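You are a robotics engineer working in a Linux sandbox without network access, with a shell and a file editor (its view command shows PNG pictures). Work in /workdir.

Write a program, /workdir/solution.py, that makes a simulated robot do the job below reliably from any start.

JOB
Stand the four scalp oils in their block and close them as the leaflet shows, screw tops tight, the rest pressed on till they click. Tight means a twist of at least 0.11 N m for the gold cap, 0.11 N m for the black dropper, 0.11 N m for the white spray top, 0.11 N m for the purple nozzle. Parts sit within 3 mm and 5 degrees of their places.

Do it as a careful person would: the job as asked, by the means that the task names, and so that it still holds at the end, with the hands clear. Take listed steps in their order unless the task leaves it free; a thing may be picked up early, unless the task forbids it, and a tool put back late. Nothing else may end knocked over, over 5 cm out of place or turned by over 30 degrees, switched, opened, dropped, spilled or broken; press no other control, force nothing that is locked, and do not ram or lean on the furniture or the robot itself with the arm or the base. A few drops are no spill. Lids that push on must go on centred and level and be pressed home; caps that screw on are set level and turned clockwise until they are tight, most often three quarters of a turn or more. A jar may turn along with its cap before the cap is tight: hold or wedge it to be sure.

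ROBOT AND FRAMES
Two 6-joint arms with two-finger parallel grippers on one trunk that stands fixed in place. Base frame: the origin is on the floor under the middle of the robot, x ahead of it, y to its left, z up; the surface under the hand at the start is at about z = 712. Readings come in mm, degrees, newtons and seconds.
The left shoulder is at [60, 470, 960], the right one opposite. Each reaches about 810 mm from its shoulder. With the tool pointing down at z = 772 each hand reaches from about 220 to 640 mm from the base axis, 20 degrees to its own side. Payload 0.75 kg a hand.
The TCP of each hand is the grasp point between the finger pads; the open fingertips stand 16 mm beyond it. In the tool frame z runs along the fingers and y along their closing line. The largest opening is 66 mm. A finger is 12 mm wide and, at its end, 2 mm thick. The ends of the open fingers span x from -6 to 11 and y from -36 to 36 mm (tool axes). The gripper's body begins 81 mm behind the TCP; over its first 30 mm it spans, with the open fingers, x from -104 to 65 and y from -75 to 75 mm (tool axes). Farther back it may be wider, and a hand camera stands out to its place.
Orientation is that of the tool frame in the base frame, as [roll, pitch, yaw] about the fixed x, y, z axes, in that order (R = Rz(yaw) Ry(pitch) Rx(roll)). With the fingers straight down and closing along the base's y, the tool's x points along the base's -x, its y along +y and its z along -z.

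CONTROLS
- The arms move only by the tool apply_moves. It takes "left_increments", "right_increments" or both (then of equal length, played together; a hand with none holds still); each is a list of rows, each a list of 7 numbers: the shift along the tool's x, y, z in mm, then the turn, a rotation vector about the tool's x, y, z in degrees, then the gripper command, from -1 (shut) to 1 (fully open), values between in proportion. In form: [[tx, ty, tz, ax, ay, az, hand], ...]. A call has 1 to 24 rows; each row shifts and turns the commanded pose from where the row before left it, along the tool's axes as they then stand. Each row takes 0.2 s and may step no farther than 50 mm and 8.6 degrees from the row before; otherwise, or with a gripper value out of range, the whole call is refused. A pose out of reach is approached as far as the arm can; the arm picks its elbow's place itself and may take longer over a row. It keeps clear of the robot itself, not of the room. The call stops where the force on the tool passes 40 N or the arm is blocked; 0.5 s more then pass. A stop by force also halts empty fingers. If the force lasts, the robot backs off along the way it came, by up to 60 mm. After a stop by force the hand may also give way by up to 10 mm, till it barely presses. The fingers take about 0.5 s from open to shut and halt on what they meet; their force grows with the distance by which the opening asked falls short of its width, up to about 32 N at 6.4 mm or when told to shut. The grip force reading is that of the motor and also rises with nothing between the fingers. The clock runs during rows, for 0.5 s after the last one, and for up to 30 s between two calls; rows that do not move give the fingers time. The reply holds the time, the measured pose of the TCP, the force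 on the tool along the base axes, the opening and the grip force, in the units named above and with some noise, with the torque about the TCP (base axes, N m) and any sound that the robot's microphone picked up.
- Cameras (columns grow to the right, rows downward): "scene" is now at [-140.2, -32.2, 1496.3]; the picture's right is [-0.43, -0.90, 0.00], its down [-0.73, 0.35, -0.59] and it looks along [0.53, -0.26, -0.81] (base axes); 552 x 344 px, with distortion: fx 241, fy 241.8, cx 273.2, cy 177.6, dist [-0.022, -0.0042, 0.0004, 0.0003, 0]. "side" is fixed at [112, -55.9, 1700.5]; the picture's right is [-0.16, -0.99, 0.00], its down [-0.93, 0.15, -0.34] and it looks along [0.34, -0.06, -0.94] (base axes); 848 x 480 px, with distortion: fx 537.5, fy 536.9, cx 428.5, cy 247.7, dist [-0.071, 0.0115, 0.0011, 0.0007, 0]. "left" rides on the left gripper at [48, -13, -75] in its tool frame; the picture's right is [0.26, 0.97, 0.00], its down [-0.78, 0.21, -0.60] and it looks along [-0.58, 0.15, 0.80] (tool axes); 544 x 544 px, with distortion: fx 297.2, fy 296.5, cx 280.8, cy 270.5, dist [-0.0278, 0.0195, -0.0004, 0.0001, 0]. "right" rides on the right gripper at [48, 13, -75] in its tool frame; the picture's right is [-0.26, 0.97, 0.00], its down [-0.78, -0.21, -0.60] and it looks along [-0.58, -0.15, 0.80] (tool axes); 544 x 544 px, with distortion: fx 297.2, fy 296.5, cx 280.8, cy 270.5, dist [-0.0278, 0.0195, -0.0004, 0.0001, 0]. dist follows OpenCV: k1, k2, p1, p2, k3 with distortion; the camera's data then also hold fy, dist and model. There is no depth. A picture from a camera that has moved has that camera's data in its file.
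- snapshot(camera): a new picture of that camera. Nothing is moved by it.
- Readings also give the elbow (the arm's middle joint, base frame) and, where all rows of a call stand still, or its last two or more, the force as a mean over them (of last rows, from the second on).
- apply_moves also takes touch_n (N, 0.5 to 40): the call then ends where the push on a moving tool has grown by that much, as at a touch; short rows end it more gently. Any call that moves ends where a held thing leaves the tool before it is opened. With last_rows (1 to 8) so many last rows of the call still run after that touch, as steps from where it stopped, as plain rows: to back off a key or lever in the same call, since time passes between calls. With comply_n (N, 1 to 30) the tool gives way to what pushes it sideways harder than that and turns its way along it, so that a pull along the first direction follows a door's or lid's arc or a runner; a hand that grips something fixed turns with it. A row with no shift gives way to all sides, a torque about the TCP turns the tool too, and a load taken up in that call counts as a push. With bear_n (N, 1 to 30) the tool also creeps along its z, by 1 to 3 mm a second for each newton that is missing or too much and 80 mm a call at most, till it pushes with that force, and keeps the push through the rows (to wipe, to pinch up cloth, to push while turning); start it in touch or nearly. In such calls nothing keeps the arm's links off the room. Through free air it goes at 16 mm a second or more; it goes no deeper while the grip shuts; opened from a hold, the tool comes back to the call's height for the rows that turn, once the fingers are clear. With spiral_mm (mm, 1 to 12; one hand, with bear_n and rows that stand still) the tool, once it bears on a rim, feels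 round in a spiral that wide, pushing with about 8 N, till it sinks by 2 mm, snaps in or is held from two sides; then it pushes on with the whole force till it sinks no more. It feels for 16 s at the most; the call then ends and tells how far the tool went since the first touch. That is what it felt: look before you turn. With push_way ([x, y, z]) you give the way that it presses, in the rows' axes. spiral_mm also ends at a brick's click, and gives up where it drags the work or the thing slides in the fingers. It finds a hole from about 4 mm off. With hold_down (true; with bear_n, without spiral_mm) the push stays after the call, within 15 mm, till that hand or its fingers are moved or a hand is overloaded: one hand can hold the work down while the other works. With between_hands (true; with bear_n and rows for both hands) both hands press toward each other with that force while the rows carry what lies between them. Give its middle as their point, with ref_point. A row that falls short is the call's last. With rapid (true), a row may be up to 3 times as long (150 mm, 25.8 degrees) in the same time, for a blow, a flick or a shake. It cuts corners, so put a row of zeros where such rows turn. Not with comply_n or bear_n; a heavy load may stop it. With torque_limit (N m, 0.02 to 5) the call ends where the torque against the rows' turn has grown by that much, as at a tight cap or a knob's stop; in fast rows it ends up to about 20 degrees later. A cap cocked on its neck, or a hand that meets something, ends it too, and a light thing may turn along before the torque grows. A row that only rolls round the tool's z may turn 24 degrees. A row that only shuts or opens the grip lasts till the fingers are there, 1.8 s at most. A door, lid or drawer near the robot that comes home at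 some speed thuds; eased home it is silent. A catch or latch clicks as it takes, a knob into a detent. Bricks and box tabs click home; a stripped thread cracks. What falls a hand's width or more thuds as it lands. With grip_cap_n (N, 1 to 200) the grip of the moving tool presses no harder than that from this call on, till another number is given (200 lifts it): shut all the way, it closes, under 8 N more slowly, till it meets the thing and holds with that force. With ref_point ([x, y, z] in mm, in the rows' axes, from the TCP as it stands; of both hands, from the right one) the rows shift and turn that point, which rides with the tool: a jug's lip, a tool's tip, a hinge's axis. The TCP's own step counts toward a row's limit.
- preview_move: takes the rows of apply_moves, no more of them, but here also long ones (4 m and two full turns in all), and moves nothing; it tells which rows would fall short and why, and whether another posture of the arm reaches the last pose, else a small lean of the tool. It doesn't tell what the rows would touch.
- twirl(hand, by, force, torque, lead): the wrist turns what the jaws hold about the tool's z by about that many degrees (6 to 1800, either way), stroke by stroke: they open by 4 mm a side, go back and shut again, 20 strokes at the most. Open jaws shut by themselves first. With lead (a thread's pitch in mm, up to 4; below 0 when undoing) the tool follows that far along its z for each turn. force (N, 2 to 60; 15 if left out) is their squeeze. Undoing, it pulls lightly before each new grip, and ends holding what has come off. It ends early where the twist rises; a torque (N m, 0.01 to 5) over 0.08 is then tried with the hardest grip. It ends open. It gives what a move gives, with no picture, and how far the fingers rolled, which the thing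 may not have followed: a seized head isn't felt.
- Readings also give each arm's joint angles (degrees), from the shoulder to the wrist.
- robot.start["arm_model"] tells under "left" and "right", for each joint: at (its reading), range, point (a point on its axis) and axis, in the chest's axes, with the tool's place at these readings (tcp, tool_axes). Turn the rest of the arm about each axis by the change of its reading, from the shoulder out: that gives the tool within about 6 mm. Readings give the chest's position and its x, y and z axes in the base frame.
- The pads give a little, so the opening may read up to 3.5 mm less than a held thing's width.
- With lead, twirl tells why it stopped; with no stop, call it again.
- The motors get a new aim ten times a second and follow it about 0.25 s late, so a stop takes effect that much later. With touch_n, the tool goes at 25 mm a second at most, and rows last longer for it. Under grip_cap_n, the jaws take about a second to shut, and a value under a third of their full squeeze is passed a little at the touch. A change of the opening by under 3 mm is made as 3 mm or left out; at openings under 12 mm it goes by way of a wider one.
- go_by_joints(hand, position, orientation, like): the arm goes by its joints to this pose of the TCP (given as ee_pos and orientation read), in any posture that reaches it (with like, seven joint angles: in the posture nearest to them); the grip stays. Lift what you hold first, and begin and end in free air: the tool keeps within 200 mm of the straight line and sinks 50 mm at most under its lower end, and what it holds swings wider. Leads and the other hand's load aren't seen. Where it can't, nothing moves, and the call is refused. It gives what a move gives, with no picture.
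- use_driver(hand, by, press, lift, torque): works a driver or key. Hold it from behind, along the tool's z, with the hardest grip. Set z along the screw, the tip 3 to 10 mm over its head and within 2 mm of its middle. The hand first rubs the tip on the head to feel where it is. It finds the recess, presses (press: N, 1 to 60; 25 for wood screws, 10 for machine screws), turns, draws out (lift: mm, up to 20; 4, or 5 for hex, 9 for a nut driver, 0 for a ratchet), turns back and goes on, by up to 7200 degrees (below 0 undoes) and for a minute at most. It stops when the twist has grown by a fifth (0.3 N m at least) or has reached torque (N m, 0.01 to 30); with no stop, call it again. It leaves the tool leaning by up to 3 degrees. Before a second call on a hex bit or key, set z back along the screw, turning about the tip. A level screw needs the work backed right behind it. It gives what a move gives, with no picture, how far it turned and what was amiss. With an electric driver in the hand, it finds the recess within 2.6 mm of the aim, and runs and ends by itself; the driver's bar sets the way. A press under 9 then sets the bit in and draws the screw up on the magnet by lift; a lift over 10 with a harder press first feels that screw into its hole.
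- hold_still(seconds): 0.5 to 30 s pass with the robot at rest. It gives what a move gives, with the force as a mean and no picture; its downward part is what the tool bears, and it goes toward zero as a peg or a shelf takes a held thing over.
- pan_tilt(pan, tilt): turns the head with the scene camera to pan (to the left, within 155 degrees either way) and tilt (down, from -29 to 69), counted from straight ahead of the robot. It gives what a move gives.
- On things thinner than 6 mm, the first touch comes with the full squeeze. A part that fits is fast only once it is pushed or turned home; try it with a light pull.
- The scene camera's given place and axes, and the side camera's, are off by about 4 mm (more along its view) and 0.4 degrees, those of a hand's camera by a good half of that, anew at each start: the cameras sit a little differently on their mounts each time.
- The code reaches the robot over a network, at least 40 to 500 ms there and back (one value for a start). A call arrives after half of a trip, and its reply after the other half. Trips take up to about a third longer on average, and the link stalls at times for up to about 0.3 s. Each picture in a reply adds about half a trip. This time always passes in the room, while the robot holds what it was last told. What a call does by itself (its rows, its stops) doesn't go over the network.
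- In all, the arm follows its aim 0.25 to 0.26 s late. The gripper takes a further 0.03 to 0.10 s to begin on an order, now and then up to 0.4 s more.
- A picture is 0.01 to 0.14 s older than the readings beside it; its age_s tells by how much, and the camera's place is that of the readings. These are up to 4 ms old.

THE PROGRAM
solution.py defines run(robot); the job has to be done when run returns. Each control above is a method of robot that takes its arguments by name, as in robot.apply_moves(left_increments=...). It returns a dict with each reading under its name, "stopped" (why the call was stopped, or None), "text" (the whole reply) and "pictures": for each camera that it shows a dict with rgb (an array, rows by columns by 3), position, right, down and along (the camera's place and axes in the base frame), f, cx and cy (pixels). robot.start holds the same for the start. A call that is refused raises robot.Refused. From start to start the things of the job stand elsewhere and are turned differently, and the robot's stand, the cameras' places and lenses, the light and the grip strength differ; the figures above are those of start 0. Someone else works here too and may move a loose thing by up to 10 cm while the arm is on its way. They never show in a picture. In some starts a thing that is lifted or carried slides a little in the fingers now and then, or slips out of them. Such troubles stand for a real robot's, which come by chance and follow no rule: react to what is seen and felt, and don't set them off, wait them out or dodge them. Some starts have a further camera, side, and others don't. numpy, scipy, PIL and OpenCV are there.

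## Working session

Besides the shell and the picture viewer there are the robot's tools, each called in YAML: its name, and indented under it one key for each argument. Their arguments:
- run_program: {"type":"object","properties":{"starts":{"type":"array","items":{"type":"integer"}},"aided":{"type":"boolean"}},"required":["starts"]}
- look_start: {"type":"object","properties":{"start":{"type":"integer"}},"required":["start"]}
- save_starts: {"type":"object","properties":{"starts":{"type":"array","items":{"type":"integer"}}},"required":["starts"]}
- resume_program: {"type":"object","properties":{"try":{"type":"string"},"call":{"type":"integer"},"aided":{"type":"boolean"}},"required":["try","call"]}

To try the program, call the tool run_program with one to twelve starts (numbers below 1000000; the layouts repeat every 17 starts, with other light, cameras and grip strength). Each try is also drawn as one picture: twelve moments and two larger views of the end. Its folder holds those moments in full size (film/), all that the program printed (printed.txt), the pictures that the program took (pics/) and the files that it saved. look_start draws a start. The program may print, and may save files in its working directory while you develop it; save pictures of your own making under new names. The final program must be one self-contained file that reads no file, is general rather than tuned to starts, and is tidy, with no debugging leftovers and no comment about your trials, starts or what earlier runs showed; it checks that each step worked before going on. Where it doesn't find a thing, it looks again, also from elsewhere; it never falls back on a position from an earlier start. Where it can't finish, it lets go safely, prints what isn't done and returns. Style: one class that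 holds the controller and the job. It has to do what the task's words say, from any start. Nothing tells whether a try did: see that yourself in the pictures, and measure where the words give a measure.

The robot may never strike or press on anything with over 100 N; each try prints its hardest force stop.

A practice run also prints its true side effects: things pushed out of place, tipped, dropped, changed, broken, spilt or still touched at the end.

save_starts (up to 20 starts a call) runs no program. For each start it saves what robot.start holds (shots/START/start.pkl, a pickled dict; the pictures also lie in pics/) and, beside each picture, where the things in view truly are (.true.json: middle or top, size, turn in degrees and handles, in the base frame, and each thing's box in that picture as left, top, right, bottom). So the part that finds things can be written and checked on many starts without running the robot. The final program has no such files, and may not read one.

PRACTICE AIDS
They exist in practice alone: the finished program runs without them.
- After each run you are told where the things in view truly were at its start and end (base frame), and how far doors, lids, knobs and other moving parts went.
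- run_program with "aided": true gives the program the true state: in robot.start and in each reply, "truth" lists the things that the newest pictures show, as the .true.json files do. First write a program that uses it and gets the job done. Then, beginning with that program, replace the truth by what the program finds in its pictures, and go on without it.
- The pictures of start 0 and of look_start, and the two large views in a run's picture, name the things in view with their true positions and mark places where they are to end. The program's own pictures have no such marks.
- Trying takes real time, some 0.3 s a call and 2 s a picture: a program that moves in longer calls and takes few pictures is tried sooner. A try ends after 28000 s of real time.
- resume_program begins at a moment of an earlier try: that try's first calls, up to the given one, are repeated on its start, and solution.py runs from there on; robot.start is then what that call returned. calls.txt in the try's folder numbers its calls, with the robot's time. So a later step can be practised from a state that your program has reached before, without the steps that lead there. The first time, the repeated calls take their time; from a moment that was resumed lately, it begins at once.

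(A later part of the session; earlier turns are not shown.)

```bash
cd /workdir && ls && wc -l src/*.py dev/*.py && cat dev/build.py && cat src/a_geometry.py src/b_gripper.py
```

```text
dev
pics
runs
shots
solution.py
src
start0
tmp
   173 src/a_geometry.py
    55 src/b_gripper.py
   215 src/c_block.py
   120 src/d_parts.py
   181 src/m_robot.py
   176 src/n_plan.py
    52 src/o_act.py
    69 dev/ba.py
     5 dev/build.py
    23 dev/cal5.py
    32 dev/dv.py
    38 dev/errfit.py
    28 dev/errfit2.py
    40 dev/fingerfit.py
    75 dev/kin.py
    75 dev/probe.py
    92 dev/sfm.py
   972 dev/sol.py
    43 dev/viz.py
  2464 total
import glob,sys
def build():
    s=''.join(open(f).read() for f in sorted(glob.glob('/workdir/src/*.py')))
    open('/workdir/dev/sol.py','w').write(s); return s
if __name__=='__main__': build()
"""Stands four scalp oils in their block and closes them as the leaflet shows.

Lengths are in mm and angles in radians; a pose is a 4 x 4 matrix in the base frame.
"""
import itertools
from types import SimpleNamespace as Record

import cv2
import numpy as np
from scipy.optimize import least_squares
from scipy.spatial.transform import Rotation

DEG = np.pi / 180
UP = np.array([0.0, 0.0, 1.0])
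TABLE = 712.0


# ---------------------------------------------------------------- geometry

def unit(v):
    return v / np.maximum(np.linalg.norm(v, axis=-1, keepdims=True), 1e-9)


def norm(v):
    return np.linalg.norm(v, axis=-1)


def vector(*parts):
    return np.stack(np.broadcast_arrays(*parts), -1).astype(float)


def shift(x, y=None, z=None):
    """Translations, from vectors or from their three parts."""
    p = np.asarray(x, float) if y is None else vector(x, y, z)
    pose = np.tile(np.eye(4), p.shape[:-1] + (1, 1))
    pose[..., :3, 3] = p
    return pose


def turn(axis, angle):
    """Rotations about the axis 'x', 'y' or 'z'."""
    i, j = {'x': (1, 2), 'y': (2, 0), 'z': (0, 1)}[axis]
    pose = np.tile(np.eye(4), np.shape(angle) + (1, 1))
    pose[..., i, i] = pose[..., j, j] = np.cos(angle)
    pose[..., j, i] = np.sin(angle)
    pose[..., i, j] = -np.sin(angle)
    return pose


def pose_of(step):
    """The pose for a shift followed by a rotation vector, six numbers in all."""
    pose = shift(step[:3])
    pose[:3, :3] = cv2.Rodrigues(np.array(step[3:], float))[0]
    return pose


def step_of(pose):
    return np.r_[pose[:3, 3], Rotation.from_matrix(pose[:3, :3]).as_rotvec()]


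def inverse(pose):
    return np.linalg.inv(pose)


def apply(pose, points):
    return points @ np.swapaxes(pose[..., :3, :3], -1, -2) + pose[..., None, :3, 3]


def angle_between(a, b):
    return np.arccos(np.clip((unit(a) * unit(b)).sum(-1), -1, 1))


def wrap(angle, period=2 * np.pi):
    return (angle + period / 2) % period - period / 2


def grid(*axes):
    """All combinations of the given values, one flat array for each axis."""
    return [a.ravel() for a in np.meshgrid(*axes, indexing='ij')]


def between(start, end, count):
    """Poses on the straight way from start (left out) to end."""
    spin = step_of(inverse(start) @ end) * [0, 0, 0, 1, 1, 1]
    return np.array([shift((end - start)[:3, 3] * k) @ start @ pose_of(spin * k)
                     for k in np.arange(1, count + 1) / count])


def tool_pose(point, heading, lean=0.0, roll=0.0):
    """Fingers down, their tips swung out along the heading by lean, the hand camera at the back."""
    return shift(point) @ turn('z', heading) @ turn('y', np.pi - lean) @ turn('z', roll)


# ---------------------------------------------------------------- the arms

HANDS = ('left', 'right')
SIDE = {'left': 1, 'right': -1}
SHOULDER = {hand: np.array([60, 470 * SIDE[hand], 960.0]) for hand in HANDS}
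JOINT_SIGN = {'left': np.array([-1, 1, 1, -1, 1, -1]), 'right': np.ones(6)}
UPPER_ARM, ELBOW_OFFSET, FOREARM, HAND_LENGTH = 305.85, 11.227 * DEG, 300.0, 199.75
JOINT_LOW = np.array([-150, -100, 24, -165, 12, -172]) * DEG
JOINT_HIGH = np.array([150, 66, 168, 165, 123, 172]) * DEG
JOINT_GIVE = np.array([0.15, 0.154, 0.144, 0.7, 0.3, 0.7]) * DEG  # per N m
JOINT_FRICTION = np.array([0.15, 0.19, 0.17, 0.11, 0.21, 0.14]) * DEG
GEAR_LOSS = np.array([0.3, 0.58, 0.55, 0.0, 0.2, 0.0])  # friction that grows with the load
CAMERA_MOUNT = {hand: shift(47.7, -12.6 * SIDE[hand], -75.3) @ turn('z', (90 - 14.83 * SIDE[hand]) * DEG)
                @ turn('x', -36.65 * DEG) for hand in HANDS}

# How far an arm may differ from its readings: joint zeros, the arm's foot, the camera's seat.
ERROR_SPREAD = np.r_[[4 * DEG] * 6, [6] * 3, [1 * DEG] * 3, [4] * 3, [0.25 * DEG] * 3]


def joint_frames(q):
    """The frames of the six joints and of the tool, seen from the shoulder."""
    links = (turn('z', q[..., 0]),
             turn('y', q[..., 1] + ELBOW_OFFSET),
             shift(0, 0, UPPER_ARM) @ turn('y', q[..., 2] - ELBOW_OFFSET - np.pi / 2),
             turn('x', q[..., 3]),
             shift(FOREARM, 0, 0) @ turn('y', q[..., 4]),
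             turn('x', q[..., 5]),
             shift(HAND_LENGTH, 0, 0) @ turn('y', np.pi / 2))
    return list(itertools.accumulate(links, np.matmul))


def arm_foot(hand, error):
    return shift(SHOULDER[hand]) @ pose_of(error[6:12])


def tool_at(hand, q, error=np.zeros(18)):
    return arm_foot(hand, error) @ joint_frames(q + error[:6])[-1]


def joints_for(hand, pose, error=np.zeros(18)):
    """The joint readings that put the tool at the pose; the elbow is straight where it is too far."""
    pose = inverse(arm_foot(hand, error)) @ pose
    x, y, z = np.moveaxis(pose[..., :3, 3] - pose[..., :3, 2] * HAND_LENGTH, -1, 0)
    waist = np.arctan2(y, x)
    cosine = (x * x + y * y + z * z - UPPER_ARM ** 2 - FOREARM ** 2) / (2 * UPPER_ARM * FOREARM)
    bend = np.arccos(np.clip(cosine, -1, 1))
    pitch = np.arctan2(np.hypot(x, y), z) - np.arctan2(FOREARM * np.sin(bend), UPPER_ARM + FOREARM * np.cos(bend))
    m = turn('y', np.pi / 2 - pitch - bend) @ turn('z', -waist) @ pose @ turn('y', -np.pi / 2)
    return vector(waist, pitch - ELBOW_OFFSET, bend + ELBOW_OFFSET, np.arctan2(m[..., 1, 0], -m[..., 2, 0]),
                  np.arccos(np.clip(m[..., 0, 0], -1, 1)), np.arctan2(m[..., 0, 1], m[..., 0, 2])) - error[:6]


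def joint_room(q):
    """How far the joints are from the nearest limit; below zero they are beyond it."""
    return np.minimum(q - JOINT_LOW, JOINT_HIGH - q).min(-1)


def jacobian(q):
    """The tool's shift and turn for each joint's turn, a column for each joint."""
    frames = joint_frames(q)
    axes = np.array([frame[:3, k] for frame, k in zip(frames, (2, 1, 1, 0, 1, 0))])
    arms = np.array([(frames[-1] - frame)[:3, 3] for frame in frames[:6]])
    return np.c_[np.cross(axes, arms), axes].T


def gravity_torques(q):
    frames = joint_frames(q)
    weights = ((1, 7.8, (0, 0, 214)), (2, 3.1, (105, 0, 0)), (3, 4.0, (251, 0, 0)),
               (4, 1.1, (47, 0, 0)), (5, 5.9, (100, 0, 10)))
    torques = np.zeros(6)
    for link, weight, centre in weights:
        centre = apply(frames[link], np.array([centre]))[0]
        for j, k in enumerate((2, 1, 1, 0, 1, 0)[:link + 1]):
            torques[j] += np.cross(centre - frames[j][:3, 3], -UP) @ frames[j][:3, k] * weight / 1000
    return torques


def heading_to(hand, point):
    away = np.asarray(point) - SHOULDER[hand]
    return np.arctan2(away[..., 1], away[..., 0])


# ---------------------------------------------------------------- the gripper and what it may hit

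OPEN = 66.0


def box_points(xs, ys, zs, pitch=22):
    """Points on the faces of a box."""
    axes = [np.linspace(low, high, int(np.ceil((high - low) / pitch)) + 1) for low, high in (xs, ys, zs)]
    points = vector(*grid(*axes))
    return points[((points == points.min(0)) | (points == points.max(0))).any(1)]


GRIPPER_BODY = np.concatenate([box_points((-25, 25), (-76, 76), (-97, -73), 26),
                               box_points((38, 65), (-26, 26), (-92, -69), 27),
                               box_points((-112, -60), (-23, 23), (-140, -93), 27),
                               box_points((-27, 27), (-27, 27), (-230, -130), 54)])


def gripper_points(gap):
    """Points on the outside of the gripper, in the tool frame."""
    z = np.array([16, 8, 0, -8, -18, -30, -42, -55, -70])
    levels = (-70, -55, -14, 0, 16)
    back, front, thick = (np.interp(z, levels, v) for v in
                          ((-28, -28, -11, -6, -1.4), (31, 31, 16, 12, 8.4), (30, 27, 14, 8, 1.5)))
    fingers = [vector(x, side * (gap / 2 + y), z) for side in (-1, 1)
               for x, y in ((back, 0), (front, 0), (back / 2 + 1, thick), (front / 2 + 1, thick))]
    return np.concatenate(fingers + [GRIPPER_BODY])


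def box(pose, size, radius=0.0):
    """An obstacle around the pose's origin; radius rounds its edges along z."""
    return Record(into=inverse(pose), centre=pose[:3, 3], half=np.asarray(size, float) / 2, radius=radius)


def clearance(points, obstacles):
    """The least distance of each set of points from the obstacles, up to 50 mm."""
    least = np.full(points.shape[:-1], 50.0)
    for thing in obstacles:
        reach = np.abs(thing.into[:3, :3].T) @ thing.half + 50
        near = (np.abs(points - thing.centre) < reach).all(-1)
        beyond = np.abs(apply(thing.into, points[near])) - thing.half + [thing.radius, thing.radius, 0]
        aside = norm(np.maximum(beyond[:, :2], 0)) + np.minimum(beyond[:, :2].max(1), 0) - thing.radius
        beyond = vector(aside, beyond[:, 2])
        least[near] = np.minimum(least[near], norm(np.maximum(beyond, 0)) + np.minimum(beyond.max(1), 0))
    return least.min(-1)


def view_poses(hand, target, distances, leans, rolls=range(-180, 180, 30), headings=(0,), above=16):
    """Tool poses from which the hand camera sees the target, that many degrees above its axis."""
    distance, lean, roll, heading = grid(distances, leans, rolls, headings)
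    poses = tool_pose(target, heading_to(hand, target) + heading * DEG, lean * DEG, roll * DEG)
    sight = CAMERA_MOUNT[hand] @ turn('x', above * DEG) @ shift(0, 0, distance)
    return poses @ shift(-sight[:, :3, 3])
```

```bash
cd /workdir && cat src/c_block.py src/d_parts.py
```

```text
# ---------------------------------------------------------------- pictures

def project(picture, points, camera=None):
    local = apply(inverse(picture.camera if camera is None else camera), points)
    return local[..., :2] / np.maximum(local[..., 2:], 1.0) * picture.focus + picture.centre


def rays(picture, pixels):
    flat = (np.asarray(pixels) - picture.centre) / picture.focus
    return unit(vector(flat[..., 0], flat[..., 1], 1) @ picture.camera[:3, :3].T)


def on_level(picture, pixels, z):
    """Where the pixels' rays meet the level z."""
    eye, ray = picture.camera[:3, 3], rays(picture, pixels)
    return eye + ray * (z - eye[2]) / np.minimum(ray[..., 2:], -1e-3)


def sample(image, pixels):
    """The image's values at a row or a table of pixel places; zero outside."""
    places = np.asarray(pixels, np.float32).reshape(len(pixels), -1, 2)
    values = cv2.remap(image, places[..., 0], places[..., 1], cv2.INTER_LINEAR)
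    return values.reshape(np.shape(pixels)[:-1] + image.shape[2:])


def fill_hull(mask, pixels, value):
    hull = cv2.convexHull(np.clip(pixels, -5000, 5000).astype(np.float32))
    cv2.fillConvexPoly(mask, np.round(hull * 16).astype(np.int32), value, shift=4)


def edge_normals(picture, camera, points, tangents, outward):
    """The pixels of edge points and the unit normals there, turned to the outward side."""
    pixels = project(picture, points, camera)
    along = unit(project(picture, points + tangents * 0.2, camera) - pixels)
    normals = vector(-along[:, 1], along[:, 0])
    sides = ((project(picture, points + outward * 0.2, camera) - pixels) * normals).sum(1)
    return pixels, normals * np.sign(sides)[:, None]


def cross_lines(image, pixels, normals, reach):
    """The image along each normal, in half pixels, and the offsets of those samples."""
    offsets = np.arange(-reach, reach + 0.1, 0.5)
    lines = pixels[:, None] + normals[:, None] * offsets[:, None]
    aside = vector(-normals[:, 1], normals[:, 0])[:, None]
    return sum(sample(image, lines + aside * k) for k in (-1.5, 0, 1.5)) / 3, offsets


def strongest(score, offsets):
    """Each line's peak, the nearer one preferred: its offset to a fraction of a pixel and its height."""
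    k = np.clip((score * np.exp(-0.5 * (offsets / offsets[-1]) ** 2)).argmax(1), 1, len(offsets) - 2)
    before, peak, after = (score[np.arange(len(k)), k + d] for d in (-1, 0, 1))
    return offsets[k] + 0.5 * np.clip(0.5 * (before - after) / np.minimum(before - 2 * peak + after, -1e-6), -1, 1), peak


def find_edges(picture, camera, model, reach, seen=None):
    """Matches a model's edge points to the picture. Edges marked dark are darker on their outward side."""
    pixels, normals = edge_normals(picture, camera, model.points, model.tangents, model.outward)
    values, offsets = cross_lines(picture.lab, pixels, normals, reach + 1)
    slope = values[:, 2:] - values[:, :-2]
    offset, height = strongest(np.where(model.dark[:, None], -slope[..., 0], norm(slope * [1, 2, 2])), offsets[1:-1])
    good = (height > 1) & (sample(picture.clear if seen is None else seen, pixels) > 0.99)
    return Record(points=model.points[good], pixels=(pixels + normals * offset[:, None])[good], normals=normals[good])


def misses(picture, camera, edges):
    """How far the matched edge points lie from their edges, in pixels."""
    return ((project(picture, edges.points, camera) - edges.pixels) * edges.normals).sum(1)


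def solve(residuals, start, scales, spread=None, softness=0.5, rounds=6):
    """Gauss-Newton steps that discount outliers; spread ties the unknowns to zero."""
    x, scales = np.array(start, float), np.asarray(scales, float)
    pull = np.full(len(x), 1e-3) / scales if spread is None else 1 / np.asarray(spread, float)
    for _ in range(rounds):
        r = residuals(x)
        slopes = np.array([(residuals(x + d) - r) * 1e3 for d in np.diag(scales * 1e-3)]).T
        weights = 1 / np.sqrt(softness ** 2 + r ** 2)
        x += scales * np.linalg.lstsq(np.r_[slopes * weights[:, None], np.diag(pull * scales)],
                                      -np.r_[r * weights, pull * x], rcond=None)[0]
    return x


def edge_model(lines):
    """Edge points from lines given as (start, end, outward direction, dark, number of points)."""
    rows = [(np.add(a, np.subtract(b, a) * (k + 0.5) / count), unit(np.subtract(b, a)), outward, dark)
            for a, b, outward, dark, count in lines for k in range(count)]
    points, tangents, outward, dark = map(np.array, zip(*rows))
    return Record(points=points, tangents=tangents, outward=outward, dark=dark)


def finger_edges(gap):
    """The fingertips' outline as the hand's own camera sees it, in the tool frame."""
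    lines = []
    for s in (-1, 1):
        y = s * gap / 2
        lines += [((-1.8, y, 14), (-5.6, y, -4), (1, 0, 0), True, 10),
                  ((8.85, y + s * 2.0, 14), (14.4, y + s * 14.05, -14), (-1, 0, 0), True, 12),
                  ((-0.5, y, 16), (7.5, y, 16), (0, s, -0.2), True, 8)]
    return edge_model(lines)


def finger_corners(gap, side):
    """The corners of one finger, in the tool frame."""
    levels = ((16, -1.4, 8.4, 1.5), (0, -6, 12, 8), (-14, -11, 16, 14), (-55, -28, 31, 27))
    return np.array([(x, side * (gap / 2 + y), z) for z, back, front, thick in levels
                     for x in (back, front) for y in (0, thick)])


# ---------------------------------------------------------------- the block

BLOCK_SIZE = np.array([72.0, 264.0, 34.0])
POCKETS = {'brown': (96, 28.5), 'blue': (34, 35.5), 'green': (-30, 39.5), 'pink': (-96, 43.5)}


def block_edges():
    """The rim of the block's top and its pockets, from the middle of the top."""
    rectangles = [(0, BLOCK_SIZE[:2] / 2, False)] + [(y, (width / 2, width / 2), True) for y, width in POCKETS.values()]
    lines = []
    for y, half, pocket in rectangles:
        for out in np.array([(1, 0, 0), (0, 1, 0), (-1, 0, 0), (0, -1, 0)]):
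            middle = [0, y, -1.3 if pocket else 0] + out * [*half, 0]
            along = np.cross(UP, out) * [half[0] - 2, half[1] - 2, 0]
            lines.append((middle - along, middle + along, -out if pocket else out, pocket,
                          8 if pocket else int(norm(along) / 3)))
    return edge_model(lines)


BLOCK_EDGES = block_edges()


def match_block(picture, near, reach, yaws, scale=2.0):
    """Searches a view from above for the block's pockets; gives the score and the block's pose."""
    half = int(reach / scale) + 75
    y, x = np.mgrid[-half:half + 1, -half:half + 1] * scale
    level = TABLE + BLOCK_SIZE[2]
    pixels = project(picture, vector(near[0] + x, near[1] + y, level))
    light = cv2.GaussianBlur(np.log(sample(picture.lab[..., 0], pixels) + 5), (0, 0), 1.0)
    slope = vector(cv2.Sobel(light, -1, 1, 0), cv2.Sobel(light, -1, 0, 1))
    slope *= cv2.erode(sample(picture.clear, pixels), np.ones((7, 7)))[..., None] / (norm(slope)[..., None] + 0.25)
    slope = cv2.GaussianBlur(slope.astype(np.float32), (0, 0), 1.0)
    points, outward = BLOCK_EDGES.points[BLOCK_EDGES.dark], BLOCK_EDGES.outward[BLOCK_EDGES.dark]
    best = (-1.0, None)
    for yaw, size in itertools.product(yaws, (0.93, 0.965, 1.0, 1.035, 1.07)):
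        spots = np.round(apply(turn('z', yaw), points)[:, :2] * size / scale).astype(int) + 75
        span = 2 * (half - 75) + 1
        score = -sum(slope[v:v + span, u:u + span] @ n for (u, v), n in
                     zip(spots, apply(turn('z', yaw), outward)[:, :2].astype(np.float32))) / len(spots)
        v, u = np.unravel_index(score.argmax(), score.shape)
        if score[v, u] > best[0]:
            spot = np.add(near[:2], (np.array([u, v]) - half + 75) * scale)
            best = (score[v, u], shift(*spot, level) @ turn('z', yaw) @ np.diag([size, size, 1, 1]))
    return best


def fit_block(picture, guess):
    """The block's edges in the picture, from a rough pose; None where they don't fit."""
    points = BLOCK_EDGES.points
    wanted = project(picture, apply(guess, points))
    start = inverse(shift(guess[:3, 3]) @ turn('z', np.arctan2(guess[1, 0], guess[0, 0]))) @ picture.camera
    scales = [1, 1, 1, DEG, DEG, DEG]
    x = solve(lambda x: (project(picture, points, pose_of(x) @ start) - wanted).ravel(), np.zeros(6), scales)
    for reach in (7, 5, 4, 3, 2):
        edges = find_edges(picture, pose_of(x) @ start, BLOCK_EDGES, reach)
        if len(edges.points) < 90:
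            return None
        x = solve(lambda x: misses(picture, pose_of(x) @ start, edges), x, scales,
                  [50, 50, 50, 6 * DEG, 6 * DEG, 6 * DEG], reach / 4, 3)
    edges.error = np.median(np.abs(misses(picture, pose_of(x) @ start, edges)))
    edges.camera = pose_of(x) @ start
    return edges if edges.error < 0.45 else None


def read_pose(reply, hand):
    pose = shift(reply[hand + '_ee_pos'])
    pose[:3, :3] = Rotation.from_euler('xyz', reply[hand + '_orientation'], degrees=True).as_matrix()
    return pose


def read_joints(reply, hand):
    """The joint readings, sharpened by the finer reading of the tool's pose."""
    q = np.array(reply[hand + '_joint angles'])[[0, 1, 3, 4, 5, 6]] * JOINT_SIGN[hand] * DEG
    seen, model = read_pose(reply, hand), tool_at(hand, q)
    off = np.r_[(seen - model)[:3, 3], step_of(seen @ inverse(model))[3:]]
    weights = np.array([10, 10, 10, 2000, 2000, 2000])
    return q + np.linalg.lstsq(np.r_[jacobian(q) * weights[:, None], np.eye(6) * 1000],
                               np.r_[off * weights, np.zeros(6)], rcond=None)[0]


def true_camera(picture, error):
    """Where the camera really was, given the arm's errors."""
    hand, q = picture.hand, picture.joints
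    tool = tool_at(hand, q, error) @ picture.rest
    return tool @ pose_of(error[12:]) @ CAMERA_MOUNT[hand]


def make_picture(raw, reply, hand, error):
    """A hand camera's picture without distortion, with its pose and the part that the fingers leave clear."""
    matrix = np.array([[raw['f'], 0, raw['cx']], [0, raw['fy'], raw['cy']], [0, 0, 1]])
    maps = cv2.initUndistortRectifyMap(matrix, np.array(raw['dist']), None, matrix, raw['rgb'].shape[1::-1], cv2.CV_32F)
    rgb = cv2.remap(raw['rgb'], *maps, cv2.INTER_CUBIC, borderMode=cv2.BORDER_REPLICATE)
    told = shift(raw['position'])
    told[:3, :3] = Rotation.from_matrix(np.stack([raw['right'], raw['down'], raw['along']], 1)).as_matrix()
    q = read_joints(reply, hand)
    picture = Record(hand=hand, joints=q, rest=inverse(tool_at(hand, q)) @ told @ inverse(CAMERA_MOUNT[hand]),
                     gap=reply[hand + '_finger_gap'], focus=np.diag(matrix)[:2], centre=matrix[:2, 2], rgb=rgb,
                     lab=cv2.GaussianBlur(cv2.cvtColor(rgb / np.float32(255), cv2.COLOR_RGB2Lab), (0, 0), 0.7))
    picture.camera = true_camera(picture, error)
    clear = np.zeros(rgb.shape[:2], np.uint8)
    clear[3:-3, 3:-3] = 1
    for side in (-1, 1):
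        fill_hull(clear, project(picture, finger_corners(picture.gap, side), pose_of(error[12:]) @ CAMERA_MOUNT[hand]), 0)
    picture.clear = cv2.erode(clear, np.ones((7, 7))).astype(np.float32)
    return picture


# ---------------------------------------------------------------- the parts

PAD_X, PAD_HALF, TIP = 3.5, 4.9, 16.0


def piece(*rings, corner=None):
    """A convex solid from rings of (height, half width): round, or square with that corner radius."""
    angles = np.arange(48) * 7.5 * DEG + 1e-3
    circle = vector(np.cos(angles), np.sin(angles), 0)
    points = np.concatenate([(circle * half if corner is None else np.sign(circle) * (half - corner) + circle * corner)
                             + z * UP for z, half in rings])
    (low, _), (high, _), half = rings[0], rings[-1], max(half for _, half in rings)
    return Record(points=points, middle=(low + high) / 2, size=(2 * half, 2 * half, high - low),
                  radius=half if corner is None else corner)


def hold(width, above, pasts, square=False, headings=(0,), cost=0.0):
    """A way to grip a part: the fingertips stay `above` its base and reach `past` its axis."""
    return Record(width=width, above=above, pasts=pasts, square=square, headings=headings, cost=cost)


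def make_part(name, pieces, holds, lying, weight=0.1, squeeze=8.0, stands=True):
    """A part with its origin on its axis; lying gives the origin's height and the axis' tilt on the table."""
    points = np.concatenate([p.points for p in pieces])
    return Record(name=name, pieces=pieces, holds=holds, lying=lying, weight=weight, squeeze=squeeze, stands=stands,
                  points=points[::6], low=points[:, 2].min(), high=points[:, 2].max(), square=holds[0].square,
                  pose=None, state=None)


def make_bottle(name, width, height, neck):
    shoulder, half = height - 14, width / 2
    body = piece((0, half - 1), (1, half), (shoulder - 3, half), (shoulder, half - 3), corner=3)
    holds = [hold(width, shoulder - 24, (9,), square=True),
             hold(neck, shoulder + 2.5, (6,), square=True, headings=range(0, 90, 15), cost=2.5)]
    return make_part(name + ' bottle', [body, piece((shoulder, neck / 2), (height, neck / 2))], holds,
                     (half, 90), weight=width ** 2 * shoulder * 1e-5)


def make_parts():
    return {
        'brown': make_bottle('brown', 27, 80, 18),
        'blue': make_bottle('blue', 34, 80, 18),
        'green': make_bottle('green', 38, 96, 20),
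        'pink': make_bottle('pink', 42, 100, 22),
        'plug': make_part('roller ball plug', [piece((-8, 6), (0, 6)), piece((0, 8), (9, 8), (10.5, 6.5)),
                                               piece((10.5, 4.3), (12.7, 3.3), (14, 1.3))],
                          [hold(16, 2, (5,))], (8, 90)),
        'gold': make_part('gold cap', [piece((0, 13), (30, 13), (32, 11.5))], [hold(26, 9, (9,))], (13, 90)),
        'dropper': make_part('black dropper', [piece((-54, 2), (0, 3)), piece((0, 13), (15, 13), (16, 12)),
                                               piece((16, 6.3), (35, 6.8), (43, 3))],
                             [hold(26, 2.5, (7,))], (13, 79), stands=False),
        'spray': make_part('white spray top', [piece((-68, 1.5), (0, 1.5)), piece((0, 14), (15, 14), (16, 13)),
                                               piece((16, 9), (20, 9)), piece((20, 6.8), (35, 6.8), (36, 6))],
                           [hold(28, 2.5, (7,))], (14, 80), stands=False),
        'cover': make_part('clear spray cover', [piece((0, 12), (23.5, 11.7), (25, 10.5))], [hold(24, 6, (8,))],
                           (12, 90), squeeze=4.0),
        'nozzle': make_part('purple nozzle', [piece((0, 15), (15, 15), (16, 14)), piece((16, 9), (32, 7.3)),
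                                              piece((32, 3.5), (45, 3.5), (48, 1.5))],
                            [hold(30, 2.5, (7,))], (19.4, 110)),
        'tip': make_part('red tip cap', [piece((0, 6.8), (20, 6.8), (21, 5.8))], [hold(13.6, 6, (3, 4.5))], (6.8, 90)),
    }


def solids(part, pose):
    return [box(pose @ shift(0, 0, p.middle), p.size, p.radius) for p in part.pieces]


def standing_pose(part, x, y, yaw=0.0, level=TABLE):
    return shift(x, y, level - part.low) @ turn('z', yaw)


def lying_pose(part, x, y, yaw):
    """The part on its side with its middle over (x, y) and its top toward yaw."""
    height, tilt = part.lying
    return (shift(x, y, TABLE + height) @ turn('z', yaw) @ shift(-(part.low + part.high) / 2, 0, 0)
            @ turn('y', tilt * DEG))


def middle_of(part, pose=None):
    return ((part.pose if pose is None else pose) @ [0, 0, (max(part.low, -8) + part.high) / 2, 1])[..., :3]


def grasps_of(part):
    """The kinds of grasp; each holds the tool's poses in the part's frame that the part's symmetry makes alike."""
    grasps = []
    for way in part.holds:
        copies = np.arange(0, 360, 90 if way.square else 15)
        for lean, past, heading in itertools.product(np.arange(-135, 136, 5) * DEG, way.pasts, way.headings):
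            height = way.above + past * max(np.cos(lean), 0) + PAD_HALF * abs(np.sin(lean))
            poses = tool_pose([0, 0, height], (heading + copies) * DEG, lean) @ shift(-PAD_X, 0, past - TIP)
            grasps.append(Record(poses=poses, hold=way, lean=lean, cost=way.cost + (max(way.pasts) - past) / 3))
    return grasps


def ramp(value, scale):
    return (np.maximum(value, 0) / scale) ** 2


def strain(q):
    """What a posture costs: near its limits, stretched out or with a straight wrist the arm is less exact."""
    room = joint_room(q)
    cost = ramp(10 * DEG - room, 7 * DEG) + ramp(60 * DEG - q[..., 2], 16 * DEG) + ramp(35 * DEG - q[..., 4], 16 * DEG)
    return np.where(room > 0, cost, np.inf)


def crowding(poses, gap, obstacles):
    """What it costs to have the gripper this near to things; only the fingertips may come very near."""
    points = gripper_points(gap)
    tips = clearance(apply(poses, points[points[:, 2] > -10]), obstacles)
    body = clearance(apply(poses, points[points[:, 2] <= -10]), obstacles)
    return np.where((tips > 0.8) & (body > 4), ramp(3 - tips, 2.5) + ramp(16 - body, 8), np.inf)


def in_fingers(pose, grasp):
    """A part's pose in the tool frame once the closing pads have centred it and squared it up."""
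    wanted = inverse(grasp)
    slip = step_of(pose @ grasp) * [1, 0, 1, 0, 1, 0]
    return pose_of(slip) @ wanted
```

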